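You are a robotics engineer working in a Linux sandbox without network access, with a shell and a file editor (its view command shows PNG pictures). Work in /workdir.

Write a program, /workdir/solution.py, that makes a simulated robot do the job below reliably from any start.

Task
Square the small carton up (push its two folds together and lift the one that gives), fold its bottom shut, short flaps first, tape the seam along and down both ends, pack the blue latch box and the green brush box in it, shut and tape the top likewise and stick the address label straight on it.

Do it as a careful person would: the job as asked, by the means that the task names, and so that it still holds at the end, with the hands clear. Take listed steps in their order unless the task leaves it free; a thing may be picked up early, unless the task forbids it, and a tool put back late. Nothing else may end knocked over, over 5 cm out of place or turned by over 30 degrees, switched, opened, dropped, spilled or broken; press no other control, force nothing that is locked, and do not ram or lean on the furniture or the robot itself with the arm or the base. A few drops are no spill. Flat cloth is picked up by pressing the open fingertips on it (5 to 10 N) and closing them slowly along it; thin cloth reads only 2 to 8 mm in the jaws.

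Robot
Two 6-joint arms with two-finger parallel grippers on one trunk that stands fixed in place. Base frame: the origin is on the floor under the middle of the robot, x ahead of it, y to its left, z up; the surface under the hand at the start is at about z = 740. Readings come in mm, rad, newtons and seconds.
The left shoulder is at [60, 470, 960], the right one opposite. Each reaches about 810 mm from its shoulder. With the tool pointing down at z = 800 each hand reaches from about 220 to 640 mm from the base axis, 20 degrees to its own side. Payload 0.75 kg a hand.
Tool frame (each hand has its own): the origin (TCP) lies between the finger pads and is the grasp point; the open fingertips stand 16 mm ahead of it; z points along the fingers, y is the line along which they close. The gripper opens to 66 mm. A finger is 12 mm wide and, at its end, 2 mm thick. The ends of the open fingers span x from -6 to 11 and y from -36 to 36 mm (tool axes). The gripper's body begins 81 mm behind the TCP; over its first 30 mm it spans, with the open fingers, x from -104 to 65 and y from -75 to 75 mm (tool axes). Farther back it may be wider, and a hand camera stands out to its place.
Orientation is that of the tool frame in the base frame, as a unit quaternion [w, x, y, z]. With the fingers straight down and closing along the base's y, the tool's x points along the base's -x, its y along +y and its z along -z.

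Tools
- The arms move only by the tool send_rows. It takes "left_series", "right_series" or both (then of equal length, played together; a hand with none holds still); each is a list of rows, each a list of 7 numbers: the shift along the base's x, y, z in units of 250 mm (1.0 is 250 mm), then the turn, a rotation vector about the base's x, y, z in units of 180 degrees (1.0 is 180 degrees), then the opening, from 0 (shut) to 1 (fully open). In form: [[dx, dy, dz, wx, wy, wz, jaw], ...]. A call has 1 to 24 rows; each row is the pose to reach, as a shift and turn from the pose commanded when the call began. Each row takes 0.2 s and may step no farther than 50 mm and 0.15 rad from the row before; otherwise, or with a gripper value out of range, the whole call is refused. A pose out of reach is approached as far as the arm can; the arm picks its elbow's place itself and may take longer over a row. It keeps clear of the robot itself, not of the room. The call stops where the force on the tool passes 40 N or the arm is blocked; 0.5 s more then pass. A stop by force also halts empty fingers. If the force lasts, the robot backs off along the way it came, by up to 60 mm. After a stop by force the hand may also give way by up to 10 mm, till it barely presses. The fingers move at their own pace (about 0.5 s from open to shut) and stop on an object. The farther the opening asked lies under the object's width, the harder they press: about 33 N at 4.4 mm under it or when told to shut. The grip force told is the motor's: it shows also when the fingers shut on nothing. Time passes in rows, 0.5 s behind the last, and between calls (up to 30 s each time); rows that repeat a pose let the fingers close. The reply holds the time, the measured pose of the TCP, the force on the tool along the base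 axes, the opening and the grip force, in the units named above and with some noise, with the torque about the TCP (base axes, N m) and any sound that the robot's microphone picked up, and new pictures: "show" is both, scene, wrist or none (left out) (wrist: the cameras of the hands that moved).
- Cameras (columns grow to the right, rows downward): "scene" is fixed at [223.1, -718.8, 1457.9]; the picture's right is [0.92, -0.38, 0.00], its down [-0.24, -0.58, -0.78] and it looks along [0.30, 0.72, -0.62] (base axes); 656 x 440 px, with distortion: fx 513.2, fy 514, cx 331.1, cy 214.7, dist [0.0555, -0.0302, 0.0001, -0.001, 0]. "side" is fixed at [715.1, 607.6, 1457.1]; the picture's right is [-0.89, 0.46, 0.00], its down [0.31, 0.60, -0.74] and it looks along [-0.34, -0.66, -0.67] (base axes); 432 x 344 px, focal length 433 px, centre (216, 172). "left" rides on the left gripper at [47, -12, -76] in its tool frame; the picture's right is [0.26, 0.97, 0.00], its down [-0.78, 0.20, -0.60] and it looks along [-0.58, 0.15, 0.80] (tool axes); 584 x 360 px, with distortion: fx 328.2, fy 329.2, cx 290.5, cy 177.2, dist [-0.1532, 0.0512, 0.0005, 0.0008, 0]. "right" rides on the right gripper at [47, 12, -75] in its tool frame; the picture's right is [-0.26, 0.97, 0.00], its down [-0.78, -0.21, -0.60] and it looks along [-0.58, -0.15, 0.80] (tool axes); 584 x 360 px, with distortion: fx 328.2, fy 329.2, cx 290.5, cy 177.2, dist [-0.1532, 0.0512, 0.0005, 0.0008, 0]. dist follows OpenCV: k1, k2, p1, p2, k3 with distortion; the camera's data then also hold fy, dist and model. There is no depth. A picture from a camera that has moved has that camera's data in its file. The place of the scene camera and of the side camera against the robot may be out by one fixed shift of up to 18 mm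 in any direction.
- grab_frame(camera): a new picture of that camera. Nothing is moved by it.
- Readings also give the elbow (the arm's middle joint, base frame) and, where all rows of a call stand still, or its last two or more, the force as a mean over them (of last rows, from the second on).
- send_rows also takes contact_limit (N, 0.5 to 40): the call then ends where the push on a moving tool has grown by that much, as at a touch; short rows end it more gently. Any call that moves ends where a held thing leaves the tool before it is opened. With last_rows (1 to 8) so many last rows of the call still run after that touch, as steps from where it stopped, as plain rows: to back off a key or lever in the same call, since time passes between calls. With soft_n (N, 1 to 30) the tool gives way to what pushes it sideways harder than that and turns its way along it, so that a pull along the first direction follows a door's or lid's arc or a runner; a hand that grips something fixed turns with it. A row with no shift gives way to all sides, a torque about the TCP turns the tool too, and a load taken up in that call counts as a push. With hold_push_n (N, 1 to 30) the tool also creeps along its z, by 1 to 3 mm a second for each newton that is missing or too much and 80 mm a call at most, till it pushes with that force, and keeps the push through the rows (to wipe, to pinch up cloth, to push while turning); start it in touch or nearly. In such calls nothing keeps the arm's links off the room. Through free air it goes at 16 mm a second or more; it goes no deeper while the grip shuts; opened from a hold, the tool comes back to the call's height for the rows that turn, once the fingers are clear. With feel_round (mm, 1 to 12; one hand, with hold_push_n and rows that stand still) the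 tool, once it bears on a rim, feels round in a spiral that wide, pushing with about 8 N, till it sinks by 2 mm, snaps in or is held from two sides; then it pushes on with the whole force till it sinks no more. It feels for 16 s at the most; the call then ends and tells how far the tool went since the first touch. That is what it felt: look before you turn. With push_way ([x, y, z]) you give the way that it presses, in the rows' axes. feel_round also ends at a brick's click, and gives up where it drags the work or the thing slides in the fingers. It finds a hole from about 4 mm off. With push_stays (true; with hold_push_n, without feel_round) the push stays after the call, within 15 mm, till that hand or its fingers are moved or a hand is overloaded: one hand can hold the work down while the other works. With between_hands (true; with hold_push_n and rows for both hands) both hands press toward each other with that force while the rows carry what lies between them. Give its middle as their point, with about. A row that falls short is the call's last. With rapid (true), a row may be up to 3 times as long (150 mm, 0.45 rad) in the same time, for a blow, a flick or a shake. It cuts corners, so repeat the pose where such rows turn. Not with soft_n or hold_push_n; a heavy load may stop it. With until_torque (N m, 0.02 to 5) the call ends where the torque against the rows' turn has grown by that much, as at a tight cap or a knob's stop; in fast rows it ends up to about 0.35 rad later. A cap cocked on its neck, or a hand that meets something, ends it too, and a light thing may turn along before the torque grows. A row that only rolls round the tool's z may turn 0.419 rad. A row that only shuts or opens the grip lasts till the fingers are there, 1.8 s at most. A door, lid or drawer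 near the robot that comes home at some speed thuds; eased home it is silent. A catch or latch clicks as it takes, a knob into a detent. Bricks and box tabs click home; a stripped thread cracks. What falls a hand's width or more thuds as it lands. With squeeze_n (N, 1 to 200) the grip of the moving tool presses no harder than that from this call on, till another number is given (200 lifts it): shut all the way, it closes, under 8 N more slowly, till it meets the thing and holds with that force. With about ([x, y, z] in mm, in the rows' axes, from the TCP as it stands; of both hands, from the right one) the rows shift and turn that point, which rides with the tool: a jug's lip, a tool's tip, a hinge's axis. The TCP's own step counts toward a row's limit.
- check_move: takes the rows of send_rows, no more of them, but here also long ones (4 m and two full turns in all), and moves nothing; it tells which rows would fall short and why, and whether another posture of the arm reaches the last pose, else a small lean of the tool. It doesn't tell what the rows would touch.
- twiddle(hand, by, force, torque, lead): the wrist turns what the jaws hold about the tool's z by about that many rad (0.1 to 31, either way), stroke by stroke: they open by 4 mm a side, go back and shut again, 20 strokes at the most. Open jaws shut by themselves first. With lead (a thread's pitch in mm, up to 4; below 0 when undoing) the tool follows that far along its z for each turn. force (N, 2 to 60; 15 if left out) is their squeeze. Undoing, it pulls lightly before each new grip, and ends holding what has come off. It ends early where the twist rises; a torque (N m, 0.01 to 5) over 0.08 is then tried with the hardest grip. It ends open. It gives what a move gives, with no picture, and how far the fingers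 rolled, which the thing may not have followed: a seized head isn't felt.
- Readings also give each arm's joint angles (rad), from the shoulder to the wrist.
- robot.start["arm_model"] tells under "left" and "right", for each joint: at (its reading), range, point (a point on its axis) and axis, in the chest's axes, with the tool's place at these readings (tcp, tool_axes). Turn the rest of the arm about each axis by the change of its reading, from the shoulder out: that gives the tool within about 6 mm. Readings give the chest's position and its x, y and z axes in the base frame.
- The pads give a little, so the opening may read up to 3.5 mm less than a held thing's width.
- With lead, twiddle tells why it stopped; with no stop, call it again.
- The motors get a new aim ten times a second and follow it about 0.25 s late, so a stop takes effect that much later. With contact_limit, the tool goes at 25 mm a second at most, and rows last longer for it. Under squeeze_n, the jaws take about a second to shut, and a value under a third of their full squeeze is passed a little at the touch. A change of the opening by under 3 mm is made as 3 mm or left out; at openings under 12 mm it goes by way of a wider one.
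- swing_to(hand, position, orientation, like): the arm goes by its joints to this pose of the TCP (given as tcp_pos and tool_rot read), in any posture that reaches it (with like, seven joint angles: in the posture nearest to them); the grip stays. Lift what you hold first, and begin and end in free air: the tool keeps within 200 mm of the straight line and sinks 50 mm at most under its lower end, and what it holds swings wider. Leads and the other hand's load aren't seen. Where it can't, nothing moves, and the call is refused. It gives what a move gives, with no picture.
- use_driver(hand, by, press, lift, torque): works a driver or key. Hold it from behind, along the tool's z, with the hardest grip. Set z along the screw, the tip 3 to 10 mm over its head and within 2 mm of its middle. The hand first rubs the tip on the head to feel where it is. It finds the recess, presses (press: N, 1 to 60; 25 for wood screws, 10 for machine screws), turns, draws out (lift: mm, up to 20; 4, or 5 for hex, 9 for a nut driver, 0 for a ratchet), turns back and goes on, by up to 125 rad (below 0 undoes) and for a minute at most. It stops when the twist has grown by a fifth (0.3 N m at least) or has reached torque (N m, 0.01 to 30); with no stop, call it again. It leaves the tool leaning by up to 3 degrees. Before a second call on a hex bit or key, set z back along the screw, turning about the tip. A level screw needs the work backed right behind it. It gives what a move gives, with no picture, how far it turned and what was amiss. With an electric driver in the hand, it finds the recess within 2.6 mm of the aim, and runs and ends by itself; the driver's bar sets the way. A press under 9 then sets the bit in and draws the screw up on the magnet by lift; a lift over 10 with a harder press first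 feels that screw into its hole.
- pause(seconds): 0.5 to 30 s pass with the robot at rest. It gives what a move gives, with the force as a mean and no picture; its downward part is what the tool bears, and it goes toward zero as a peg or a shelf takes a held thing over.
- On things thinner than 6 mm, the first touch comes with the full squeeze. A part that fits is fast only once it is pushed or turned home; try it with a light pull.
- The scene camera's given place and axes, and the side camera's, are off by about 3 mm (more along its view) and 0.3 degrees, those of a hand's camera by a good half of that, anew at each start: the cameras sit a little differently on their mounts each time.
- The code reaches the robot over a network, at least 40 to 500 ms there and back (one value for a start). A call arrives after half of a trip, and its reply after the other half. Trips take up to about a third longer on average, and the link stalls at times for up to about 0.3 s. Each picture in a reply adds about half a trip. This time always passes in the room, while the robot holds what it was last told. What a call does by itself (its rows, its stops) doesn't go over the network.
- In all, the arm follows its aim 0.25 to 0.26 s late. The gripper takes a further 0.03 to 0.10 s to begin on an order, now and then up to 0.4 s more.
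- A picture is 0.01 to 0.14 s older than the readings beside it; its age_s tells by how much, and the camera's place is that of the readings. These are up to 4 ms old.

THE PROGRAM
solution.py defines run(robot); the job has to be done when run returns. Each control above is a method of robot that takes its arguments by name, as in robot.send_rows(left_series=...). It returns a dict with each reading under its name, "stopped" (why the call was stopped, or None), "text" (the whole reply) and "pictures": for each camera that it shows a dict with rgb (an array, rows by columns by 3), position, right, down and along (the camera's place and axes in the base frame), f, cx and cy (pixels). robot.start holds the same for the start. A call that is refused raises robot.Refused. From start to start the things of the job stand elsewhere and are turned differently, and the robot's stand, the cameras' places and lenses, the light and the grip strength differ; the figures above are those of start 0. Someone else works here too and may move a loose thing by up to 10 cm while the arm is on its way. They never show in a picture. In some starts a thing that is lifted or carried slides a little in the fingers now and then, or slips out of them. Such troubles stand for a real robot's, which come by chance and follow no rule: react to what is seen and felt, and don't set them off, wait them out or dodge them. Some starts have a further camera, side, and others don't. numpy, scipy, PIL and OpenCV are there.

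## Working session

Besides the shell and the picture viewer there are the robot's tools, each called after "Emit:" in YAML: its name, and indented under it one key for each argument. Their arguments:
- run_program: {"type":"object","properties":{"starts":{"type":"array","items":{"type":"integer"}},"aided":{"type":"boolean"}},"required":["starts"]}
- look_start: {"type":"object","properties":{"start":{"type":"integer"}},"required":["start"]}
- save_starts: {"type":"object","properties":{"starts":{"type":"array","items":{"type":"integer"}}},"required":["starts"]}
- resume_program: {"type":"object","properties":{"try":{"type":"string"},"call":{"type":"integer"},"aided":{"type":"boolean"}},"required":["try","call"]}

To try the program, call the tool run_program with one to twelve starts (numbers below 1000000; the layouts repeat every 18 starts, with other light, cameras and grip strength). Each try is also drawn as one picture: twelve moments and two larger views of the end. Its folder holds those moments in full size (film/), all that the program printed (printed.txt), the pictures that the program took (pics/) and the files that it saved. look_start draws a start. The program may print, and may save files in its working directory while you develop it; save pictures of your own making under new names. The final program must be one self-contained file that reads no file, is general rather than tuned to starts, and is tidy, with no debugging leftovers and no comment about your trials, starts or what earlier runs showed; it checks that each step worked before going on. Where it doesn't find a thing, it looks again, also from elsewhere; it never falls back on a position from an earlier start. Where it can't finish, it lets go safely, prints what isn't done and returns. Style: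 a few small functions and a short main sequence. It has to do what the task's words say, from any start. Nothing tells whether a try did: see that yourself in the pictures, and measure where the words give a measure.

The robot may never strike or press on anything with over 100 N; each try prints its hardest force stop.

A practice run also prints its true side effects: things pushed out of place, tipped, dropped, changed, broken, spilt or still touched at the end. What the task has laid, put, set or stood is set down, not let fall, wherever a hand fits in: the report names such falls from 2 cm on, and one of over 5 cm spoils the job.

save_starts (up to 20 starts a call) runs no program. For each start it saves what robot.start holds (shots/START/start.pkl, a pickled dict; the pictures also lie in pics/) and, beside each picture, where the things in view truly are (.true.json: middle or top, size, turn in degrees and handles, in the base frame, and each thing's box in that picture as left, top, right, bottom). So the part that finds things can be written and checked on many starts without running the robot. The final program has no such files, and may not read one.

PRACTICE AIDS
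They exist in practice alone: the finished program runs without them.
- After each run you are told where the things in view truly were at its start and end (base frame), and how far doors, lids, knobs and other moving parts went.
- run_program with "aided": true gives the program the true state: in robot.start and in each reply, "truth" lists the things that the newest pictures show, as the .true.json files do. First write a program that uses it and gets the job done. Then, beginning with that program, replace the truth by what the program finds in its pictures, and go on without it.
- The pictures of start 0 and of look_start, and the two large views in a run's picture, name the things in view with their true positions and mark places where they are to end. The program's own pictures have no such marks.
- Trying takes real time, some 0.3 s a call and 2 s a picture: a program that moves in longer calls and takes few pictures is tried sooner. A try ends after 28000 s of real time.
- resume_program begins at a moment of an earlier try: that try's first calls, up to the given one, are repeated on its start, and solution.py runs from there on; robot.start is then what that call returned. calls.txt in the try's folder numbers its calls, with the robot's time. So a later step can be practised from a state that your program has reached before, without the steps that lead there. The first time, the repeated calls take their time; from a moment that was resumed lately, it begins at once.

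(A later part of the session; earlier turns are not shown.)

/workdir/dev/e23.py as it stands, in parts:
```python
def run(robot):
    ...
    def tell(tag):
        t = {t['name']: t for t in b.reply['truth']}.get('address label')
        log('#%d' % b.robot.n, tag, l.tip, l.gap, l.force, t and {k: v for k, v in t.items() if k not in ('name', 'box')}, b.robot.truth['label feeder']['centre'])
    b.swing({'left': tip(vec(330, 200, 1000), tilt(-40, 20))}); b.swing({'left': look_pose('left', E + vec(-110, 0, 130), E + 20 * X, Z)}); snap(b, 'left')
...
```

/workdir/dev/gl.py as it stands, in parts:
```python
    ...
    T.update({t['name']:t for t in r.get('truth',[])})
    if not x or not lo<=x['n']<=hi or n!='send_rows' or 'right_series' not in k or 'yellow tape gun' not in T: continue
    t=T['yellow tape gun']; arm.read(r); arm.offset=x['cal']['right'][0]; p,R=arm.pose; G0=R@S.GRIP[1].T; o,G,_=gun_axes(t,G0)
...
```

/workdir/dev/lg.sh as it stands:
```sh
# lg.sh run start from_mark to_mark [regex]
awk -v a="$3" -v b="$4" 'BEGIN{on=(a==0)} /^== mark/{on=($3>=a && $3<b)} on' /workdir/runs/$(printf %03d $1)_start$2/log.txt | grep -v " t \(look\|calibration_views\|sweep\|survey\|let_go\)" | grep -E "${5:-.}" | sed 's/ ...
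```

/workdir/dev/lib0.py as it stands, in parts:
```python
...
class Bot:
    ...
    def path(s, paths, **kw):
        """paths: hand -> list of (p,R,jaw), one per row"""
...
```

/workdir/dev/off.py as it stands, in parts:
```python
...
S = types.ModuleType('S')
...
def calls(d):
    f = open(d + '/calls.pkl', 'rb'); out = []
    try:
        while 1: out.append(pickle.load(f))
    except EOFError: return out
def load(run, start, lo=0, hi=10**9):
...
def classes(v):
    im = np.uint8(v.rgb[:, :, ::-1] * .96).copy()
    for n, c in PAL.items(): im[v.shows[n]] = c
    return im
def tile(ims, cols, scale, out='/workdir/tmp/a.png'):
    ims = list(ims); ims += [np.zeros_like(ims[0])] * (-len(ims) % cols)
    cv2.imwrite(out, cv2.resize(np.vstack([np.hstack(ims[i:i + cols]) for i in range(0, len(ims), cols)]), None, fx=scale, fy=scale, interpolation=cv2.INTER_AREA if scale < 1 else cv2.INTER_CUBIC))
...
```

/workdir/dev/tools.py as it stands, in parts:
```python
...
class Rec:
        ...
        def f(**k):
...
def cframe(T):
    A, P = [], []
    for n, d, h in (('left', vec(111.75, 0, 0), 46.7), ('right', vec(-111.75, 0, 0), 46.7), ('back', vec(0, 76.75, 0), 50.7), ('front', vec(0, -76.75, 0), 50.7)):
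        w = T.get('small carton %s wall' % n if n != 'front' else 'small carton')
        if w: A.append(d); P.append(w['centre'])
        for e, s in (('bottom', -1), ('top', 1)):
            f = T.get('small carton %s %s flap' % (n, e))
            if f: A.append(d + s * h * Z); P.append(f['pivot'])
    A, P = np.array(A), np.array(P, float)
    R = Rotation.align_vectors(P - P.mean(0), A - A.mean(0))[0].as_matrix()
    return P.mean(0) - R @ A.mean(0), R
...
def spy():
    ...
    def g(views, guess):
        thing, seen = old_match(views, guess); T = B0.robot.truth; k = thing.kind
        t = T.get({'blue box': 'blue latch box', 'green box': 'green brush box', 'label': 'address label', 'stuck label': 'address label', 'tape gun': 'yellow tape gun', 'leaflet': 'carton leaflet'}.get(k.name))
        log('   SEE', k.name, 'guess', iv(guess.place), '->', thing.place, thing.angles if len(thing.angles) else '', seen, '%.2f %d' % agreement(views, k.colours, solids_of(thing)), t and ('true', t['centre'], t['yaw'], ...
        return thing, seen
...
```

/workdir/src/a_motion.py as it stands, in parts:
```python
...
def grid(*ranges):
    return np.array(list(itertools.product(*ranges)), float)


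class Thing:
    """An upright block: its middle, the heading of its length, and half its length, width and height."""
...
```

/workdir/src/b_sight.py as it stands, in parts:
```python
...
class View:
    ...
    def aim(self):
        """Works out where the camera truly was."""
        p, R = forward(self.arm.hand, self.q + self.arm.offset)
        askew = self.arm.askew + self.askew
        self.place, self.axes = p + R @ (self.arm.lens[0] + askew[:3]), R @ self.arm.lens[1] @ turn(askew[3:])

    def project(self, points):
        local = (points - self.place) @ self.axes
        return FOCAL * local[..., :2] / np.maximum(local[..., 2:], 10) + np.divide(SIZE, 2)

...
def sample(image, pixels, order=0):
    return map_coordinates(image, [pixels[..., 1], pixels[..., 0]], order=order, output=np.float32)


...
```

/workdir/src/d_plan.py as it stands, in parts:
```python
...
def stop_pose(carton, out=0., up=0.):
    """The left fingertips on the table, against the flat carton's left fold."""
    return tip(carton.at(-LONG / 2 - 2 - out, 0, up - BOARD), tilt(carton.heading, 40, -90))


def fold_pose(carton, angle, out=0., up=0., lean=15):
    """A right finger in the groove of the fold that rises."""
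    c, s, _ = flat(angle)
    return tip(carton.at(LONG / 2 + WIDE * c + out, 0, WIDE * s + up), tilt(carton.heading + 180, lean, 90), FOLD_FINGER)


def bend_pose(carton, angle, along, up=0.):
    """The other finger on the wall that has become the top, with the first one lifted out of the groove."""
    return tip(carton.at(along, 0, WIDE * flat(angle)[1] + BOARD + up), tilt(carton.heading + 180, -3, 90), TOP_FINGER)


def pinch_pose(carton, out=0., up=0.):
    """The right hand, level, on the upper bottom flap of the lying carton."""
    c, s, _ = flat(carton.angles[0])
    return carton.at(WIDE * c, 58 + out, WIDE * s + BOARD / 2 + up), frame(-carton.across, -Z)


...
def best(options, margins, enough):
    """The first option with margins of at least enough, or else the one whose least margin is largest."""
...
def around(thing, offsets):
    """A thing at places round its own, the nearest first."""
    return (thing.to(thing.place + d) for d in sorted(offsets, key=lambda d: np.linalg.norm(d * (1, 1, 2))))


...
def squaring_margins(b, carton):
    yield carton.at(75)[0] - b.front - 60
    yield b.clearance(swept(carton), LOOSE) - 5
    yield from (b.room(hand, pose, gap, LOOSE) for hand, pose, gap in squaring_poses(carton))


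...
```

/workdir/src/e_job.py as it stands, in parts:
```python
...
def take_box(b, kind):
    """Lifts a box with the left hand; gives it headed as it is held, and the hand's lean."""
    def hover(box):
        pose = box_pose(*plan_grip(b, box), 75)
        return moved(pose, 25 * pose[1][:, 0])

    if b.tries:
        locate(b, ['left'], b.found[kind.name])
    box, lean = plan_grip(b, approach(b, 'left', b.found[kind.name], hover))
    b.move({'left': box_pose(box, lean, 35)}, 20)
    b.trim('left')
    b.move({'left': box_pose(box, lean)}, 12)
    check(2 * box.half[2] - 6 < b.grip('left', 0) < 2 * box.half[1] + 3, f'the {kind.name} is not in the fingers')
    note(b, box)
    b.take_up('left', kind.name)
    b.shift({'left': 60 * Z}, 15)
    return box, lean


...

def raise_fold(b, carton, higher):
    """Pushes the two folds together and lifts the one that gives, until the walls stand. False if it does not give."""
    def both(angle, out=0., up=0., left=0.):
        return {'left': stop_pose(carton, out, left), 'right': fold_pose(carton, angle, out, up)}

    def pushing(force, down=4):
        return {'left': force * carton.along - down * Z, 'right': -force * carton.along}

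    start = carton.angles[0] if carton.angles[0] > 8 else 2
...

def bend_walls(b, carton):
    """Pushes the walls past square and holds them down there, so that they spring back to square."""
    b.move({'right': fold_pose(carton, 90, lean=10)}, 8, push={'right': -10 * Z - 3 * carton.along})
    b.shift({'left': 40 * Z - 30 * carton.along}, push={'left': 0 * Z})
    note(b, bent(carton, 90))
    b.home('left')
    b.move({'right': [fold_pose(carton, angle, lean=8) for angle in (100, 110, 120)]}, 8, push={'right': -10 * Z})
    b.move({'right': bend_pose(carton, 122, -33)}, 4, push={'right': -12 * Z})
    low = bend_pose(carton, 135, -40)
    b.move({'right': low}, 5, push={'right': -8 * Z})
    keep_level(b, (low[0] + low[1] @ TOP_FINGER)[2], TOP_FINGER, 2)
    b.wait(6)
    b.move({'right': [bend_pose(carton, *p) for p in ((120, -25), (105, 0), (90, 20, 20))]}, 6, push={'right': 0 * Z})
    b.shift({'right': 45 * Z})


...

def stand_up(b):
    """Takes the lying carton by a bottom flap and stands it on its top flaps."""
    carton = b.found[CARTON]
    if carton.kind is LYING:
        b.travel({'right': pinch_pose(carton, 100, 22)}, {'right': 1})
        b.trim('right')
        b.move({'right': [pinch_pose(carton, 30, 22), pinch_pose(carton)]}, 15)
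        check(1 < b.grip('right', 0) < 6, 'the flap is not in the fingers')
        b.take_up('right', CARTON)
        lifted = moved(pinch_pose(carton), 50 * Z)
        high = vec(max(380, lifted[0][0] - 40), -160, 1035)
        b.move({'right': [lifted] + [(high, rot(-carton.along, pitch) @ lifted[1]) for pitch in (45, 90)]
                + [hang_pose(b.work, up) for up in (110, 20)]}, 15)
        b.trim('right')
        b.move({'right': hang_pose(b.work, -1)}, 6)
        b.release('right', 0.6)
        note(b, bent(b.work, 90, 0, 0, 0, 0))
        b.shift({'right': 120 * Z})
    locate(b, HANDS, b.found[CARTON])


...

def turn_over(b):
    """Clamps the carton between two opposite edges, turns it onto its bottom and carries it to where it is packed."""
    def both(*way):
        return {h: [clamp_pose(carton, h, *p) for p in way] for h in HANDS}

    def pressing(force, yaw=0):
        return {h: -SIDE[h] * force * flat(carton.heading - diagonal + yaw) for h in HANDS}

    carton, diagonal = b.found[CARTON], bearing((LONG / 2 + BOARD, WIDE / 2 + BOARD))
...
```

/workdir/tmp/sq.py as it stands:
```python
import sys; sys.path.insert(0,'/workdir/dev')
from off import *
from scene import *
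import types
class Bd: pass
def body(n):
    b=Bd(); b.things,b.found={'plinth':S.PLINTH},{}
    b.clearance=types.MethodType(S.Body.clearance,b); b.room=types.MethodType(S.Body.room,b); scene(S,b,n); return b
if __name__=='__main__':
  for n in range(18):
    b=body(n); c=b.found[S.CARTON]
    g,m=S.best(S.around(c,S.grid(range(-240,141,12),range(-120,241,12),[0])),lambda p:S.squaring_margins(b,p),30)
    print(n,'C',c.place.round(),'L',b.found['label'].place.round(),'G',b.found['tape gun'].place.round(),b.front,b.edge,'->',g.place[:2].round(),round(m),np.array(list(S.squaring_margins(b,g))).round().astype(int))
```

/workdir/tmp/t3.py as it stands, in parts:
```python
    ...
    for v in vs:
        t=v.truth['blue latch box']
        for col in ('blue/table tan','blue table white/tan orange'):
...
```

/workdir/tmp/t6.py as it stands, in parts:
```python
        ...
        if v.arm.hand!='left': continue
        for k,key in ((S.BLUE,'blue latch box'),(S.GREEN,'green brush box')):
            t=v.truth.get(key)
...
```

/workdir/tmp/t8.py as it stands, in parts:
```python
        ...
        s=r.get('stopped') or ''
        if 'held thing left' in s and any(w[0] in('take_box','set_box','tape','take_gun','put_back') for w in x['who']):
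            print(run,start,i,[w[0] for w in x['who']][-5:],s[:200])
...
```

```bash
cd /workdir; cat > tmp/sq2.py <<'E'
from sq import *
import time
def poses(carton):
    squared = S.Thing(carton.centre, carton.heading, angles=[90])
    yield from (('left', S.stop_pose(carton, out, up), 0) for out, up in ((-15, 0), (15, 0), (20, 90)))
    yield from (('right', S.fold_pose(carton, angle, 12), 66) for angle in (2, 45, 90))
    yield 'right', S.bend_pose(carton, 135, -40), 66
    yield from (('right', S.pinch_pose(squared, *p), 66) for p in ((0, 0), (100, 32)))
S.squaring_poses=poses
for n in eval(sys.argv[1]):
    b=body(n); c=b.found[S.CARTON]; t=time.time()
    g,m=S.best(S.around(c,S.grid(range(-240,141,12),range(-120,241,12),range(-35,36,7))),lambda p:S.squaring_margins(b,p),16)
    print(n,'C',c.place.round(),'->',g.place.round(),round(m),np.array(list(S.squaring_margins(b,g))).round().astype(int),round(time.time()-t))
E
cd tmp; (python3 sq2.py "range(9)" > o1 & python3 sq2.py "range(9,18)" > o2; wait; cat o1 o2) | sed 's/\. / /g; s/\.\]/]/g; s/  */ /g'
```

```text
0 C [287 16 -87] -> [359 4 -80] 16 [124 23 26 32 30 60 103 114 17 18 22] 2
1 C [ 438 -84 -119] -> [ 426 -120 -105] 16 [107 43 19 17 51 23 78 103 68 33 22] 1
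2 C [ 437 -281 -90] -> [ 353 -221 -83] 12 [114 17 21 14 31 67 107 116 118 12 22] 17
3 C [ 392 -154 -72] -> [ 392 -118 -86] 16 [161 50 30 30 43 20 75 86 93 33 22] 1
4 C [ 553 -235 -115] -> [ 481 -175 -80] 16 [138 19 18 17 59 56 93 106 67 40 47] 5
5 C [435 -81 -98] -> [435 -81 -98] 16 [125 32 36 21 57 30 89 115 35 33 22] 0
6 C [ 375 -117 -64] -> [ 375 -117 -85] 16 [ 78 43 22 24 35 58 99 115 99 33 22] 0
7 C [ 344 -228 -85] -> [ 344 -204 -92] 4 [105 5 19 6 41 21 93 105 121 4 22] 12
8 C [467 -36 -80] -> [443 -60 -80] 16 [152 35 28 30 42 34 79 91 18 33 23] 0
9 C [ 545 -159 -91] -> [ 413 -159 -84] 16 [117 21 33 29 45 18 104 124 101 33 22] 7
10 C [ 513 -249 -102] -> [ 369 -237 -88] 16 [ 72 22 19 23 54 50 105 115 119 29 22] 9
11 C [ 425 -144 -80] -> [ 425 -144 -80] 16 [138 54 23 20 36 20 94 103 90 33 22] 0
12 C [ 417 -164 -89] -> [357 -92 -89] 16 [ 53 19 30 31 43 44 88 107 94 18 22] 3
13 C [445 -55 -90] -> [445 -79 -90] 16 [145 24 36 17 48 29 105 120 29 33 23] 0
14 C [ 407 -192 -63] -> [ 383 -192 -84] 16 [ 85 21 28 22 39 23 107 118 122 33 22] 1
15 C [445 -55 -90] -> [445 -79 -90] 16 [141 24 36 17 48 29 105 120 29 33 23] 0
16 C [ 359 -152 -93] -> [ 359 -152 -93] 16 [ 50 23 36 27 56 18 87 103 116 19 22] 0
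17 C [ 400 -125 -77] -> [ 400 -125 -84] 16 [ 58 51 26 26 40 40 106 121 93 33 22] 0
```

```bash
cd /workdir; cat > tmp/t9.py <<'E'
import sys; sys.path.insert(0,'/workdir/dev')
from off import *
for d in sorted(glob.glob('/workdir/runs/04[4589]_*')+glob.glob('/workdir/runs/05[013]_*')):
    try: C=calls(d)
    except Exception: continue
    last={}; out=[]
    for i,(n,k,r,x) in enumerate(C):
        for t in r.get('truth',[]):
            nm=t['name']
            if nm not in ('blue latch box','green brush box','yellow tape gun','label feeder','carton leaflet','small carton'): continue
            if nm in last and last[nm] is not None and np.linalg.norm(np.subtract(t['centre'],last[nm]['centre']))>6:
                who=[w[0] for w in x['who']] if x else []
                w=[a for a in who if a in('survey','take_box','drag','raise_fold','take_gun','set_box','bend_walls','stand_up','tape','splay','turn_over','approach')]
                if not (w and w[-1] in('take_box','drag','raise_fold','take_gun')): out.append('%s@%d:%s:%s'%(nm[:6],i,w[-1] if w else who[-3:],np.subtract(t['centre'],last[nm]['centre']).astype(int).tolist()))
                last[nm]=None
            elif nm not in last: last[nm]=t
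    if out: print(d[-11:],out)
E
python3 tmp/t9.py | cut -c1-250; W=140 bash dev/lg.sh 53 19 2 3 | sed -n 3,34p
```

```text
045_start11 ["green @60:['move', 'play', 'f']:[-3, 0, 60]"]
045_start13 ["blue l@64:['move', 'play', 'f']:[0, 2, 55]", 'small @138:stand_up:[-16, 50, 124]']
045_start15 ["blue l@64:['move', 'play', 'f']:[0, 1, 61]", "small @123:['look', 'snap', 'f']:[3, -46, 0]"]
045_start17 ["blue l@62:['move', 'play', 'f']:[0, 1, 58]", 'small @95:bend_walls:[7, 0, 0]']
/045_start6 ["green @70:['move', 'play', 'f']:[2, -3, 61]", "blue l@81:['move', 'play', 'f']:[-2, 2, 50]", "label @82:['travel', 'play', 'f']:[7, 8, 0]"]
/045_start8 ["green @61:['move', 'play', 'f']:[0, 0, 61]"]
048_start13 ["blue l@64:['move', 'play', 'f']:[0, 1, 56]", "small @115:['look', 'snap', 'f']:[15, -37, 0]", "green @308:['move', 'play', 'f']:[0, -2, 62]"]
048_start17 ["blue l@64:['move', 'play', 'f']:[1, 0, 59]", 'small @99:bend_walls:[5, -18, 0]']
/048_start8 ["green @61:['move', 'play', 'f']:[1, 0, 61]", 'small @94:bend_walls:[2, -21, 0]']
049_start13 ["yellow@10:['move', 'play', 'f']:[2, -1, 81]"]
050_start17 ['small @108:bend_walls:[8, -18, 0]']
/050_start8 ['small @100:bend_walls:[6, -20, 0]']
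051_start17 ['small @105:bend_walls:[1, -16, 0]']
/051_start5 ['small @106:bend_walls:[-4, -13, 0]']
053_start22 ["small @157:['look', 'snap', 'f']:[-145, 105, 0]"]
053_start24 ['label @88:set_box:[22, 17, 0]']
053_start28 ['blue l@112:approach:[-74, 44, 0]']
053_start30 ['green @63:approach:[9, -94, 0]']
053_start34 ['small @104:bend_walls:[-7, -15, 0]']
#97 262s t drag:1219 R(402 -147 790) e(0 -1 -4) F(2 2 -1) g66 w2 C(438 -84 742) h-119
#98 264s m drag:1220 R(399 -150 751) e(-3 -5 -1) F(-7 -5 13) g66 w2 C(438 -84 742) h-119
#99 267s m drag:1221 R(370 -163 751) e(0 -2 -1) F(-3 -3 5) g66 w2 C(411 -97 742) h-119
#100 268s m drag:1222 R(371 -162 789) e(1 -1 -3) F(3 3 -1) g66 w2 C(411 -97 742) h-119
   SEE carton guess (414 -91 -118) -> [ 410.4  -92.5 -118.2] [2.] True 0.99 1169 w2 C(411 -97 742) h-119
#104 281s t raise_fold:1243 L(469 17 815) e(-1 -1 -5) F(4 -4 -2) g0 R(300 -307 826) e(1 -1 -2) F(2 1 -1) g66 w2 C(411 -97 742) h-119
#105 283s m raise_fold:1244 L(468 17 753) e(-1 0 -2) F(2 -2 0) g0 R(298 -305 764) e(-1 0 -1) F(-1 -1 1) g66 w2 C(411 -97 742) h-119
  #109 STOP row 7 (right hand): the force on the tool passed its limit at 44 N (the reading
#110 291s m raise_fold:1247 L(469 18 740) e(0 1 0) F(4 -1 8) g0 R(297 -308 748) e(-2 -3 -1) F(-5 -5 20) g66 w2 C(411 -97 742) h-119
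#111 293s m raise_fold:1249 L(470 16 740) e(4 5 0) F(10 0 10) g0 R(303 -299 757) e(1 1 0) F(0 1 0) g66 w2 C(411 -97 742) h-119
#112 294s m raise_fold:1251 L(466 8 740) e(2 1 0) F(1 8 3) g0 R(310 -292 759) e(5 3 2) F(0 -4 1) g66 w2 C(414 -92 742) h-119
#113 296s m keep_level:1231 R(309 -292 758) e(4 3 2) F(-1 -7 4) g66 w2 C(413 -92 742) h-119
#114 297s m raise_fold:1253 L(466 7 740) e(3 1 0) F(6 17 4) g0 R(309 -292 758) e(4 3 2) F(-6 -12 1) g66 w2 C(414 -93 742) h-119
#115 300s m raise_fold:1255 L(464 5 740) e(1 -1 0) F(6 17 5) g0 R(310 -290 786) e(3 1 1) F(-9 -14 1) g66 w13 C(412 -94 742) h-119
#116 302s m raise_fold:1258 L(465 6 740) e(1 0 0) F(3 4 4) g0 R(315 -278 822) e(1 -1 -1) F(0 -5 0) g66 w28 C(412 -94 742) h-119
#117 304s m raise_fold:1258 L(464 6 740) e(1 0 0) F(4 4 4) g0 R(325 -256 856) e(0 0 2) F(-3 -5 4) g66 w44 C(411 -94 742) h-119
#118 307s m raise_fold:1258 L(465 6 740) e(1 0 0) F(4 3 2) g0 R(342 -228 880) e(2 1 2) F(-2 -3 10) g66 w60 C(411 -94 742) h-119
#119 309s m raise_fold:1258 L(464 6 740) e(1 0 0) F(3 4 4) g0 R(358 -195 897) e(1 2 4) F(0 -2 2) g66 w76 c(401 -111 817) h61
#120 311s m raise_fold:1258 L(465 6 740) e(1 0 0) F(4 5 4) g0 R(376 -162 901) e(1 0 3) F(-2 -3 1) g66 w90 c(410 -95 820) h61
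#121 313s m bend_walls:1268 R(375 -165 898) e(-1 -3 -1) F(-3 -4 6) g66 w89 c(410 -96 820) h61
#122 314s m bend_walls:1269 L(478 34 776) e(1 1 -4) F(-9 6 0) g0 w88 c(409 -96 819) h61
#123 319s t bend_walls:1271 L(307 370 995) e(-3 0 -5) F(-1 0 -3) g66 w88 c(409 -96 819) h61
#124 323s m bend_walls:1272 R(410 -98 870) e(-1 -2 -8) F(6 6 6) g66 w124 C(402 -106 742) h-119
#125 325s m bend_walls:1273 R(410 -96 861) e(-3 -2 -15) F(0 -2 1) g66 w131 C(395 -117 742) h-119
#126 327s m bend_walls:1275 R(415 -90 853) e(-1 -2 -1) F(-2 -2 9) g65 w135 C(396 -117 742) h-119
#128 338s m bend_walls:1278 R(386 -142 915) e(-1 -1 -4) F(1 2 0) g66 w92 c(394 -120 819) h61
#129 340s m bend_walls:1279 R(386 -141 961) e(-1 -1 -2) F(0 -1 -2) g66 w92 c(394 -120 819) h61
   SEE carton guess (410 -92 -118) -> [ 393.5 -118.2 -118.8] [91.5] True 0.99 1141 w92 c(394 -119 819) h61
```

```bash
cd /workdir; W=150 bash dev/lg.sh 53 24 1 2 | cut -c1-110 | head -40; W=150 bash dev/lg.sh 53 28 1 2 | cut -c1-110 | head -24; grep -h "^cal\|^plan" runs/053_*/log.txt | sed 's/\[[^]]*\] \[[^]]*\] \([0-9]* [0-9]*\)$/\1/' | tr '\n' ';'
```

```text
== mark 1 call 62 make room
#63 235s t approach:763 L(315 135 825) e(0 1 -3) F(-1 0 -1) g66 w2 C(375 -117 742) h-64
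   SEE green box guess (310 111 80) -> [310.5 113.3  79.8]  True 0.92 210 (true [310.0 111.0 756.0] 170.0 0)
#67 242s m take_box:1143 L(310 112 793) e(0 -1 0) F(2 -1 0) g66 w2 C(375 -117 742) h-64
#68 244s m take_box:1145 L(310 114 757) e(0 1 -1) F(-2 2 -1) g66 w2 C(375 -117 742) h-64
#69 246s g take_box:1146 L(310 113 757) e(0 0 -1) F(2 -1 1) g43 w2 C(375 -117 742) h-64
#70 248s m take_box:1149 L(310 114 817) e(0 0 -1) F(-1 0 -2) g43 w2 C(375 -117 742) h-64
#71 254s t set_box:1159 L(390 230 824) e(1 0 -4) F(1 0 -1) g43 w2 C(375 -117 742) h-64
#72 256s m set_box:1160 L(389 230 798) e(0 0 -2) F(-1 0 -2) g43 w2 C(375 -117 742) h-64
#73 258s m set_box:1162 L(387 231 767) e(-2 1 -3) F(-2 2 -2) g43 w2 C(375 -117 742) h-64
#74 260s m set_box:1163 L(388 229 756) e(-1 -1 -1) F(-2 0 -1) g43 w2 C(375 -117 742) h-64
#75 262s g set_box:1165 L(388 229 756) e(-1 -1 -1) F(-1 0 1) g50 w2 C(375 -117 742) h-64
#76 264s m set_box:1166 L(390 229 781) e(1 -1 -2) F(0 -1 -2) g50 w2 C(375 -117 742) h-64
#77 267s m set_box:1167 L(389 230 826) e(0 0 -2) F(1 0 -1) g50 w2 C(375 -117 742) h-64
#78 272s t approach:763 L(466 86 825) e(0 -1 -3) F(-4 3 -1) g65 w2 C(375 -117 742) h-64
   SEE blue box guess (441 82 11) -> [444.8  82.9  11.9]  True 0.94 217 (true [442.0 82.0 760.0] -79.0 0)
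#81 276s m take_box:1143 L(443 83 787) e(-1 0 -6) F(-2 2 -2) g65 w2 C(375 -117 742) h-64
#85 284s m take_box:1145 L(446 82 761) e(1 -1 3) F(-7 6 0) g65 w2 C(375 -117 742) h-64
#86 286s g take_box:1146 L(446 82 762) e(1 -1 4) F(-1 0 0) g48 w2 C(375 -117 742) h-64
#87 288s m take_box:1149 L(446 83 816) e(1 1 -2) F(9 -7 -1) g48 w2 C(375 -117 742) h-64
#88 293s t set_box:1159 L(526 205 819) e(-12 -10 -9) F(2 -6 3) g48 w2 C(375 -117 742) h-64
#89 295s m set_box:1160 L(528 207 799) e(-10 -8 -1) F(-17 4 2) g48 w2 C(375 -117 742) h-64
#93 302s m set_box:1162 L(543 217 781) e(4 2 11) F(-21 9 11) g48 w2 C(375 -117 742) h-64
  #94 STOP row 7 (left hand): the force on the tool passed its limit at 46 N (the readings
#95 307s m set_box:1163 L(543 216 779) e(4 1 22) F(-8 8 21) g48 w2 C(375 -117 742) h-64
FAILED make room : the blue box has not got to its place
#97 310s g let_go:1648 R(311 -370 999) e(0 1 -1) F(0 -1 -1) g66 w2 C(375 -117 742) h-64
#98 312s m let_go:1649 R(303 -373 1089) e(-1 1 -1) F(-2 -1 -2) g66 w2 C(375 -117 742) h-64
#100 318s m put_back:1426 L(538 217 789) e(-1 2 -8) F(11 -4 -3) g48 w2 C(375 -117 742) h-64
#101 322s t put_back:1427 L(444 82 930) e(-1 -1 -3) F(-6 4 -4) g48 w2 C(375 -117 742) h-64
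#102 327s m put_back:1428 L(443 84 774) e(-2 1 -4) F(-7 7 -2) g48 w2 C(375 -117 742) h-64
#103 329s m put_back:1430 L(443 83 761) e(-2 0 3) F(-2 1 6) g48 w2 C(375 -117 742) h-64
#104 331s g put_back:1431 L(444 82 761) e(0 -1 3) F(-5 3 1) g66 w2 C(375 -117 742) h-64
#105 334s m put_back:1433 L(463 87 844) e(0 1 -2) F(-8 7 -1) g66 w2 C(375 -117 742) h-64
   SEE blue box guess (445 83 12) -> [440.1  81.6  11.2]  True 0.91 280 (true [440.0 81.0 760.0] -79.0 0)
#112 367s t approach:763 L(463 86 825) e(-1 -1 -3) F(1 -2 -1) g66 w2 C(375 -117 742) h-64
   SEE blue box guess (440 82 11) -> [442.5  82.2  11.8]  True 0.93 203 (true [440.0 81.0 760.0] -79.0 0)
#117 375s m take_box:1143 L(442 84 789) e(0 2 -4) F(0 0 -1) g66 w2 C(375 -117 742) h-64
#120 381s m take_box:1145 L(442 82 758) e(0 -1 0) F(-7 6 -1) g66 w2 C(375 -117 742) h-64
#121 383s g take_box:1146 L(443 81 760) e(0 -1 2) F(-2 2 1) g48 w2 C(375 -117 742) h-64
== mark 1 call 59 make room
#61 210s t approach:763 L(350 157 826) e(1 1 -2) F(-2 1 0) g66 w2 C(513 -249 742) h-102
   SEE green box guess (326 146 22) -> [327.6 149.6  23.5]  True 0.97 224 (true [334.0 149.0 756.0] -67.0 0)
#65 215s m take_box:1143 L(326 150 793) e(-1 0 0) F(-1 2 -1) g66 w2 C(513 -249 742) h-102
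#66 217s m take_box:1145 L(327 150 758) e(0 0 0) F(0 1 -1) g66 w2 C(513 -249 742) h-102
#67 219s g take_box:1146 L(328 150 758) e(0 0 0) F(1 0 0) g43 w2 C(513 -249 742) h-102
#68 222s m take_box:1149 L(327 150 816) e(0 1 -2) F(-1 1 -2) g43 w2 C(513 -249 742) h-102
#69 227s t set_box:1159 L(326 215 825) e(-1 0 -3) F(-2 0 -3) g43 w2 C(513 -249 742) h-102
#70 229s m set_box:1160 L(326 216 797) e(-1 1 -3) F(-1 2 -2) g43 w2 C(513 -249 742) h-102
#74 236s m set_box:1162 L(328 215 773) e(1 0 3) F(1 -1 2) g43 w2 C(513 -249 742) h-102
#75 238s m set_box:1163 L(331 213 770) e(4 -2 13) F(-6 7 20) g44 w2 C(513 -249 742) h-102
FAILED make room : the green box has not got to its place
#77 240s g let_go:1648 R(519 -636 1005) e(0 0 0) F(0 1 0) g66 w2 C(513 -249 742) h-102
#78 242s m let_go:1649 R(508 -622 1089) e(2 1 -1) F(3 -1 1) g66 w2 C(513 -249 742) h-102
#81 253s m put_back:1426 L(327 214 796) e(0 -1 -1) F(1 -2 -1) g43 w2 C(513 -249 742) h-102
#82 256s t put_back:1427 L(327 151 932) e(-1 1 -1) F(-2 1 -1) g43 w2 C(513 -249 742) h-102
#83 262s m put_back:1428 L(327 150 777) e(-1 0 -2) F(-2 1 -1) g43 w2 C(513 -249 742) h-102
#84 264s m put_back:1430 L(329 148 770) e(2 -2 12) F(-6 7 14) g43 w2 C(513 -249 742) h-102
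#85 266s g put_back:1431 L(329 148 765) e(1 -2 7) F(-2 3 3) g66 w2 C(513 -249 742) h-102
#86 268s m put_back:1433 L(345 157 845) e(1 0 -1) F(0 0 -1) g66 w2 C(513 -249 742) h-102
   SEE green box guess (328 150 24) -> [328.2 145.5  23.4]  True 0.96 252 (true [336.0 147.0 756.0] -67.0 0)
#91 292s t approach:763 L(350 155 825) e(0 -1 -3) F(2 -2 0) g66 w2 C(513 -249 742) h-102
   SEE green box guess (328 146 23) -> [328.5 147.7  23.9]  True 0.96 238 (true [336.0 147.0 756.0] -67.0 0)
#96 300s m take_box:1143 L(329 147 793) e(0 -1 0) F(0 1 -2) g66 w2 C(513 -249 742) h-102
cal 244 472;plan [ 370. -115.  137.] [330. -35. 137.];cal 188 220;plan [ 320. -115.  144.] [320. -25. 144.];cal 172 468;cal 296 324;plan [ 390. -115.  137.] [390.  -5. 137.];cal 244 368;cal 176 316;plan [ 330. -145.  144.] [310. -75. 144.];cal 244 372;plan [ 370. -115.  137.] [350. -35. 137.];cal 152 596;plan [ 370. -115.  137.] [320. -25. 137.];cal 188 388;plan [ 370. -115.  137.] [330. -25. 137.];cal 248 320;plan [ 370. -115.  137.] [350. -35. 137.];cal 248 464;plan [ 370. -115.  137.] [350. -35. 137.];cal 232 368;plan [ 370. -115.  137.] [350. -35. 137.];
```

```bash
cd /workdir; cat > tmp/t10.py <<'E'
import sys; sys.path.insert(0,'/workdir/dev')
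from off import *
ims=[]
for start in (28,30,32,34):
    arms,views,T=load(53,start,0,58)
    cal=pickle.load(open('/workdir/runs/053_start%d/mark_1.pkl'%start,'rb'))
    for h in S.HANDS: arms[h].offset,arms[h].askew=cal['arms'][h]['offset'],cal['arms'][h]['askew']
    P=S.grid(range(700,100,-3),range(620,-400,-3),[740]); acc=np.zeros((len(P),3)); cnt=np.zeros(len(P))
    for v in views:
        v.aim(); px=v.project(P); f=S.sample(np.uint8(v.free),px)*(((P-v.place)@v.axes)[:,2]>20); im=classes(v)
        acc+=f[:,None]*np.stack([S.sample(im[...,c],px) for c in range(3)],1); cnt+=f
    im=np.uint8(acc/np.maximum(cnt,1)[:,None]).reshape(200,340,3).copy(); fr,ed=cal['other']['front'],cal['other']['edge']
    cv2.line(im,(0,(700-fr)//3),(340,(700-fr)//3),(0,0,255)); cv2.line(im,((620-ed)//3,0),((620-ed)//3,200),(0,0,255)); ims.append(im)
tile(ims,2,1.5)
E
python3 tmp/t10.py
```

```text
(no output)
```

View /workdir/tmp/a.png

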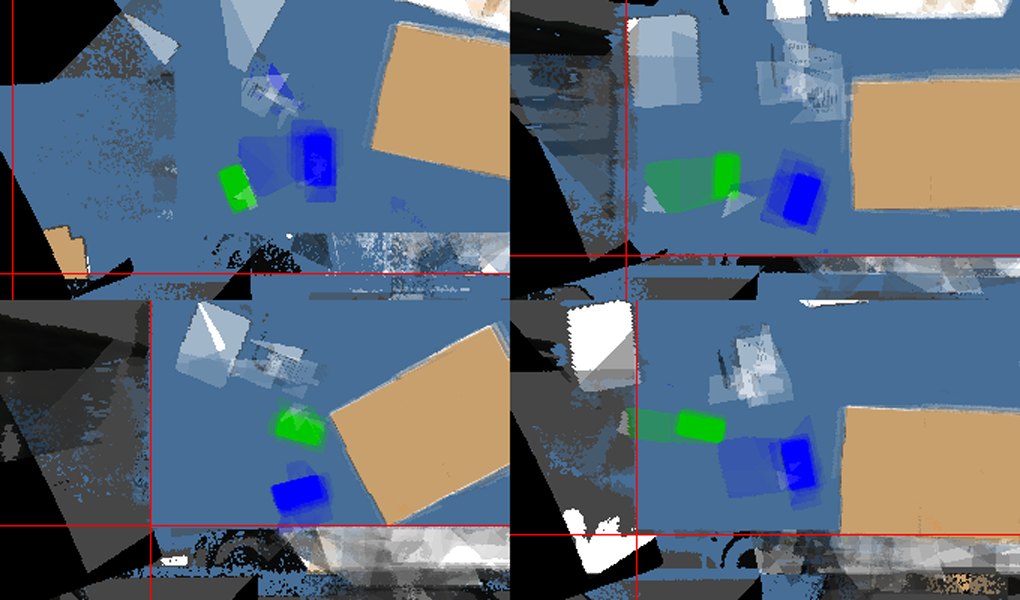

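```bash
cd /workdir; cat dev/gunlog.py dev/gl.py; python3 - <<'E'
import sys; sys.path.insert(0,'/workdir/dev')
from off import *
C=calls('/workdir/runs/053_start32')
for n,k,r,x in C:
    for t in r.get('truth',[]):
        if 'gun' in t['name'] and t['centre'][2]>900: print(t); print([q['name'] for q in r['truth']]); sys.exit()
E
```

```text
# gunlog.py run start lo hi : true gun pose against the hand and the carton
import sys; sys.path.insert(0,'/workdir/dev')
from off import *
import math
from scipy.optimize import least_squares
from scipy.spatial.transform import Rotation
src=open('/workdir/dev/tools.py').read(); i=src.index('def cframe'); j=src.index('def state'); exec(src[i:j], S.__dict__)
def gun_axes(t, G0):
    a=np.subtract(t['centre'],t['handles'][0])
    def res(x):
        G=S.turn(x)@G0; u=G[:,0]; h=math.hypot(u[0],u[1])
        return np.r_[(G@[93.5,17,0]-a)/0.6, (math.degrees(math.acos(np.clip(G[2,2],-1,1)))-t['tilt'])/0.4, h*((S.bearing(u)-t['yaw']+180)%360-180)/0.5, x/0.5]
    r=least_squares(res,np.zeros(3)); G=S.turn(r.x)@G0
    return np.array(t['centre'])-G@[-141.5,50.5,0],G,r.cost
if __name__=='__main__':
  run,start,lo,hi=map(int,sys.argv[1:5]); d='/workdir/runs/%03d_start%d'%(run,start); C=calls(d); T={}
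  arm=S.Arm('right',pickle.load(open('/workdir/shots/%d/start.pkl'%start,'rb')) if 'left' not in C[0][2].get('pictures',{}) else C[0][2])
  for n,k,r,x in C:
    T.update({t['name']:t for t in r.get('truth',[])})
    if not x or not lo<=x['n']<=hi or 'right_tcp_pos' not in r or n!='send_rows' or 'right_series' not in k: continue
    t={t['name']:t for t in r.get('truth',[])}.get('yellow tape gun')
    if not t: continue
    arm.read(r); arm.offset=x['cal']['right'][0]; p,R=arm.pose; G0=R@S.GRIP[1].T
    o,G,cost=gun_axes(t,G0); rel=np.degrees(S.rotvec(G0.T@G)); tcp=G.T@(p-o)
    c,Rc=S.cframe({k:v for k,v in T.items()}); h=S.nearest(S.bearing(Rc[:,0]),135); cart=S.Thing(c,h)
    l=cart.local(o)-(0,0,S.TOP); u,w=cart.axes@G[:,0],cart.axes@G[:,2]
    print('#%d %-12s roller(%4.0f %3.0f %4.0f) pitch %5.1f axle yaw %5.1f tilt %5.1f | in grip rot%s tcp%s F%s g%.1f %s'%(x['n'],x['who'][-2][0] if x['who'][-2][0]!='play' else [w[0] for w in x['who'] if w[0] not in('play','move','g','f','roll','run')][-1],*l,math.degrees(math.atan2(-u[2],-u[0])),math.degrees(math.asin(w[0])),math.degrees(math.asin(w[2])),rel.round(0),tcp.round(0),(cart.axes@arm.force).round(0),arm.gap,r['text'].partition('heard')[2].partition('\n')[0][:30]))
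# gl.py run start lo hi : true roller against the program's estimate
import sys; sys.path.insert(0,'/workdir/dev')
from gunlog import *
run,start,lo,hi=map(int,sys.argv[1:5]); d='/workdir/runs/%03d_start%d'%(run,start); C=calls(d); T={}
arm=S.Arm('right',pickle.load(open('/workdir/shots/%d/start.pkl'%(start%18),'rb')))
for n,k,r,x in C:
    T.update({t['name']:t for t in r.get('truth',[])})
    if not x or not lo<=x['n']<=hi or n!='send_rows' or 'right_series' not in k or 'yellow tape gun' not in T: continue
    t=T['yellow tape gun']; arm.read(r); arm.offset=x['cal']['right'][0]; p,R=arm.pose; G0=R@S.GRIP[1].T; o,G,_=gun_axes(t,G0)
    if arm.gap>30: continue
    c,Rc=S.cframe(T); cart=S.Thing(c,S.nearest(S.bearing(Rc[:,0]),135)); l=cart.local(o)-(0,0,S.TOP); u=cart.axes@G[:,0]
    axle=R@S.GRIP[1][2]; m=cart.local(p+S.turn(S.GUN_FLEX*(arm.torque@axle)*axle)@R@(-S.GRIP[0]@S.GRIP[1]))-(0,0,S.TOP)
    who=[w for w in x['who'] if w[0] not in('play','move','g','f','roll','run','send','shift','travel','trim','grip')][-1]
    print('#%d %s (%d %d %d) p%d err%s rot%s tcp%s g%.0f %s'%(x['n'],who[0][:6]+str(who[1])[-2:],*l,math.degrees(math.atan2(-u[2],-u[0])),(m-l).round().astype(int),np.degrees(S.rotvec(G0.T@G)).round().astype(int),(G.T@(p-o)).round().astype(int),arm.gap,r['text'].partition('heard')[2].partition('\n')[0][2:20]))
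{'name': 'yellow tape gun', 'centre': [521.0, -554.0, 923.0], 'size': [307.0, 125.0, 58.0], 'yaw': 21.0, 'tilt': 38, 'foot_top_z': [805.0, 1041.0], 'handles': [[459.0, -597.0, 981.0]]}
['small carton', 'blue latch box', 'small carton inside', 'green brush box', 'address label', 'yellow tape gun', 'small carton left wall', 'small carton right wall', 'carton leaflet', 'small carton left bottom flap', 'small carton left top flap', 'small carton right bottom flap', 'empty tape core']
```

```bash
cd /workdir; for s in 19 27 30 32 33; do echo == $s; W=150 bash dev/lg.sh 53 $s 6 7 | grep -E "take_gun|cut_tape|draw_tape" | sed -n '1p;$p' | cut -c1-30 | tr '\n' ' '; echo; lo=$(bash dev/lg.sh 53 $s 6 7 | grep take_gun | tail -2 | head -1 | sed 's/#\([0-9]*\).*/\1/'); python3 dev/gl.py 53 $s $lo $((lo+62)) | awk 'NR<=2 || /start_/ || (/draw/ && NR%4==0)' | head -17; done
```

```text
== 19
#222 534s m take_gun:1408 R(41 #230 552s g take_gun:1419 R(41 
#229 take_g18 (-461 -172 -91) p48 err[ 4  6 -2] rot[ 0 -2  0] tcp[-191   37   -6] g22 
#230 take_g19 (-460 -172 -92) p48 err[4 7 0] rot[ 2 -2 -1] tcp[-192   37   -6] g22 
#241 start_64 (-146 -3 -58) p109 err[0 2 1] rot[ 2 -1  0] tcp[-194   32  -12] g22 
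#242 start_65 (-145 -6 -56) p110 err[-2  5 -1] rot[-1 -1  0] tcp[-193   33  -13] g22 
#243 start_65 (-146 -2 -56) p110 err[-4  3 -1] rot[1 0 0] tcp[-194   32  -13] g22 
#244 start_65 (-147 0 -53) p110 err[-1  2 -2] rot[1 0 0] tcp[-192   32  -12] g22 
#245 start_66 (-127 -2 -58) p108 err[3 4 3] rot[ 0 -1  6] tcp[-194   33  -13] g23 rip
#247 start_69 (-126 -3 -13) p107 err[4 4 4] rot[-1 -1  7] tcp[-195   34  -13] g23 rip
#248 start_74 (-102 -2 12) p102 err[6 4 5] rot[ 0 -1  2] tcp[-195   33  -13] g22 
#249 start_74 (-86 -3 12) p98 err[5 4 5] rot[ 0 -1  2] tcp[-196   32  -13] g22 
#250 start_75 (-80 -1 8) p97 err[5 1 5] rot[ 4 -1  1] tcp[-196   32  -12] g22 rip
#251 start_76 (-46 -3 9) p99 err[3 2 4] rot[ 2 -1  0] tcp[-196   32  -12] g22 rip
#261 draw_t85 (101 -6 10) p30 err[ 9  2 -4] rot[ 1 -2  4] tcp[-197   33   -8] g22 
#265 draw_t88 (124 -6 -17) p34 err[7 0 1] rot[ 1 -1 -2] tcp[-199   32   -8] g22 
== 27
#238 632s m take_gun:1408 R(45 #246 652s g take_gun:1419 R(45 
#245 take_g18 (-518 -184 -92) p47 err[ 3  8 -3] rot[ 0 -2 -1] tcp[-190   38   -5] g22 
#246 take_g19 (-519 -185 -92) p46 err[ 4  9 -3] rot[ 1 -2 -1] tcp[-190   38   -5] g22 
#257 start_64 (-149 -7 -61) p109 err[-3  7  1] rot[ 2 -1  0] tcp[-195   34  -15] g22 
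#258 start_65 (-148 -7 -61) p109 err[-4  7  1] rot[ 2 -1  0] tcp[-195   33  -15] g22 
#259 start_65 (-148 -6 -57) p109 err[-3  8  2] rot[ 2 -1  0] tcp[-196   33  -16] g22 
#260 start_66 (-124 -9 -61) p108 err[-2  6  3] rot[ 2 -1  6] tcp[-197   35  -15] g23 
#262 start_69 (-124 -9 -15) p108 err[0 7 5] rot[ 1 -1  6] tcp[-197   35  -15] g23 rip, rip
#263 start_74 (-115 -9 8) p98 err[13  7  9] rot[ 2 -1  5] tcp[-196   34  -15] g23 
#264 start_74 (-89 -5 10) p97 err[5 6 6] rot[ 2 -1  2] tcp[-198   33  -14] g22 
#265 start_75 (-82 -9 9) p97 err[3 8 5] rot[ 1 -1  1] tcp[-197   33  -15] g22 rip
#266 start_76 (-47 -9 10) p99 err[2 7 5] rot[ 1 -1  0] tcp[-197   33  -15] g22 rip
#273 draw_t81 (23 -7 10) p90 err[1 7 4] rot[ 1 -1  0] tcp[-196   33  -13] g22 rip, rip
#277 draw_t85 (106 -11 9) p31 err[5 6 1] rot[ 1 -3  2] tcp[-198   31   -8] g22 
#281 draw_t88 (124 -10 -14) p34 err[6 4 0] rot[ 0 -2 -2] tcp[-198   30   -9] g22 
== 30
#239 621s m take_gun:1408 R(36 #440 1189s g take_gun:1419 R(3 
#439 take_g18 (-547 -201 -95) p57 err[  5 -14   1] rot[-7  0  0] tcp[-204   31  -15] g22 
#440 take_g19 (-548 -201 -95) p57 err[  5 -14   1] rot[-7  0  0] tcp[-204   32  -15] g22 
#452 start_64 (-143 3 -62) p110 err[ -3 -18   3] rot[0 1 0] tcp[-196   34    4] g22 
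#453 start_65 (-144 3 -59) p109 err[ -3 -16   2] rot[-2  1  0] tcp[-196   35    4] g22 
#454 start_65 (-145 1 -59) p109 err[ -2 -16   3] rot[-2  1  1] tcp[-196   35    4] g22 
#455 start_66 (-125 2 -64) p107 err[ -1 -18   6] rot[1 1 7] tcp[-198   36    4] g23 
#457 start_69 (-125 3 -15) p107 err[ -1 -17   5] rot[1 1 7] tcp[-197   36    3] g23 rip, rip
#458 start_74 (-96 6 13) p103 err[  1 -17   7] rot[-1  1  2] tcp[-198   35    4] g22 
#459 start_74 (-81 3 9) p99 err[  3 -18   7] rot[0 1 2] tcp[-198   35    4] g22 
#460 start_75 (-77 0 9) p97 err[  2 -14   7] rot[-3  1  1] tcp[-198   35    3] g22 rip
#461 start_76 (-42 0 9) p99 err[  2 -15   6] rot[0 0 0] tcp[-198   34    3] g22 rip
#469 draw_t82 (75 -1 9) p50 err[  5 -10   3] rot[ 1 -1  3] tcp[-198   33    1] g22 rip, rip, rip
#473 draw_t88 (44 -25 9) p24 err[  9 -13   0] rot[1 1 5] tcp[-200   32   -1] g22 
#477 draw_t88 (43 -20 10) p22 err[ 11 -12  -3] rot[0 0 7] tcp[-200   32   -1] g23 
== 32
#242 684s m take_gun:1408 R(48 #322 909s g take_gun:1419 R(49 
#321 take_g18 (-535 -140 -92) p63 err[ 1  7 -1] rot[ 2 -1  0] tcp[-188   36   -6] g22 
#322 take_g19 (-535 -140 -92) p63 err[1 7 0] rot[ 2 -1  0] tcp[-188   36   -6] g22 
#334 start_64 (-148 1 -52) p110 err[ 1  1 -4] rot[ 0 -1  0] tcp[-189   32  -10] g22 
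#335 start_65 (-150 0 -51) p109 err[ 2  2 -4] rot[ 0 -1  0] tcp[-188   33  -10] g22 
#336 start_65 (-151 6 -50) p109 err[ 0  2 -5] rot[ 0 -1  0] tcp[-189   32  -10] g22 
#337 start_66 (-127 6 -56) p108 err[7 0 1] rot[ 2 -1  7] tcp[-190   34   -9] g23 rip
#339 start_69 (-126 2 -9) p108 err[6 1 0] rot[ 1 -1  6] tcp[-190   33  -10] g23 rip
#340 start_74 (-97 6 18) p104 err[ 2  0 -1] rot[ 1 -1  1] tcp[-191   33  -10] g22 
#341 start_74 (-83 3 18) p99 err[ 1  3 -2] rot[-1 -1  1] tcp[-190   33  -10] g22 
#342 start_75 (-80 0 9) p98 err[ 0  3 -2] rot[-1 -1  0] tcp[-191   33  -10] g22 rip
#343 start_76 (-45 2 9) p99 err[ 0  1 -2] rot[ 1 -1  0] tcp[-191   33   -9] g22 rip
#351 draw_t82 (71 -2 10) p46 err[10  2 -9] rot[ 2 -1  6] tcp[-190   34  -10] g23 rip, rip
#355 draw_t85 (133 -2 -4) p36 err[ 1  2 -3] rot[ 0 -1  0] tcp[-192   33  -10] g22 
#359 draw_t88 (131 -2 -16) p31 err[-1  1 -3] rot[ 0 -1 -1] tcp[-191   33   -9] g22 
#363 draw_t91 (125 -3 -63) p34 err[-8  3  8] rot[ 2 -2 -7] tcp[-193   32  -10] g24 rip
== 33
#231 574s m take_gun:1408 R(41 #238 591s g take_gun:1419 R(41 
#237 take_g18 (-426 -133 -92) p56 err[ 1 -5 -2] rot[ 0 -2  0] tcp[-195   31  -10] g22 
#238 take_g19 (-426 -132 -91) p56 err[ 2 -6 -4] rot[-3 -2  0] tcp[-195   31   -9] g22 
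#250 start_64 (-146 0 -63) p109 err[-6 -2  6] rot[-1 -1  1] tcp[-200   38   -6] g22 
#251 start_65 (-146 0 -64) p109 err[-8 -2  6] rot[-1 -1  1] tcp[-201   37   -5] g22 
#252 start_65 (-144 -1 -62) p110 err[-8  0  5] rot[-1 -1  1] tcp[-201   38   -6] g22 
#253 start_65 (-146 1 -58) p109 err[-9 -2  4] rot[ 1 -1  0] tcp[-200   37   -6] g22 
#254 start_66 (-126 0 -63) p107 err[-6 -3  7] rot[ 0 -1  6] tcp[-201   39   -6] g23 
#256 start_69 (-126 3 -16) p107 err[-5 -5  8] rot[2 0 7] tcp[-201   38   -6] g23 rip, rip
#257 start_74 (-116 2 7) p98 err[ 9 -3 14] rot[ 1 -1  6] tcp[-202   39   -7] g22 
#258 start_74 (-83 2 11) p99 err[-3 -2  9] rot[-1 -1  2] tcp[-202   38   -6] g22 
#259 start_75 (-78 0 9) p98 err[-3 -3  9] rot[ 1 -1  0] tcp[-202   37   -6] g22 rip
#260 start_76 (-46 -1 9) p99 err[-3 -1  9] rot[-1 -1  1] tcp[-202   38   -6] g22 rip
#270 draw_t85 (98 0 10) p31 err[10 -1 -3] rot[ 1 -1  4] tcp[-198   36   -9] g22 
#274 draw_t88 (124 -1 -10) p35 err[ 4 -1  4] rot[-1  0 -2] tcp[-198   35   -9] g22 
```

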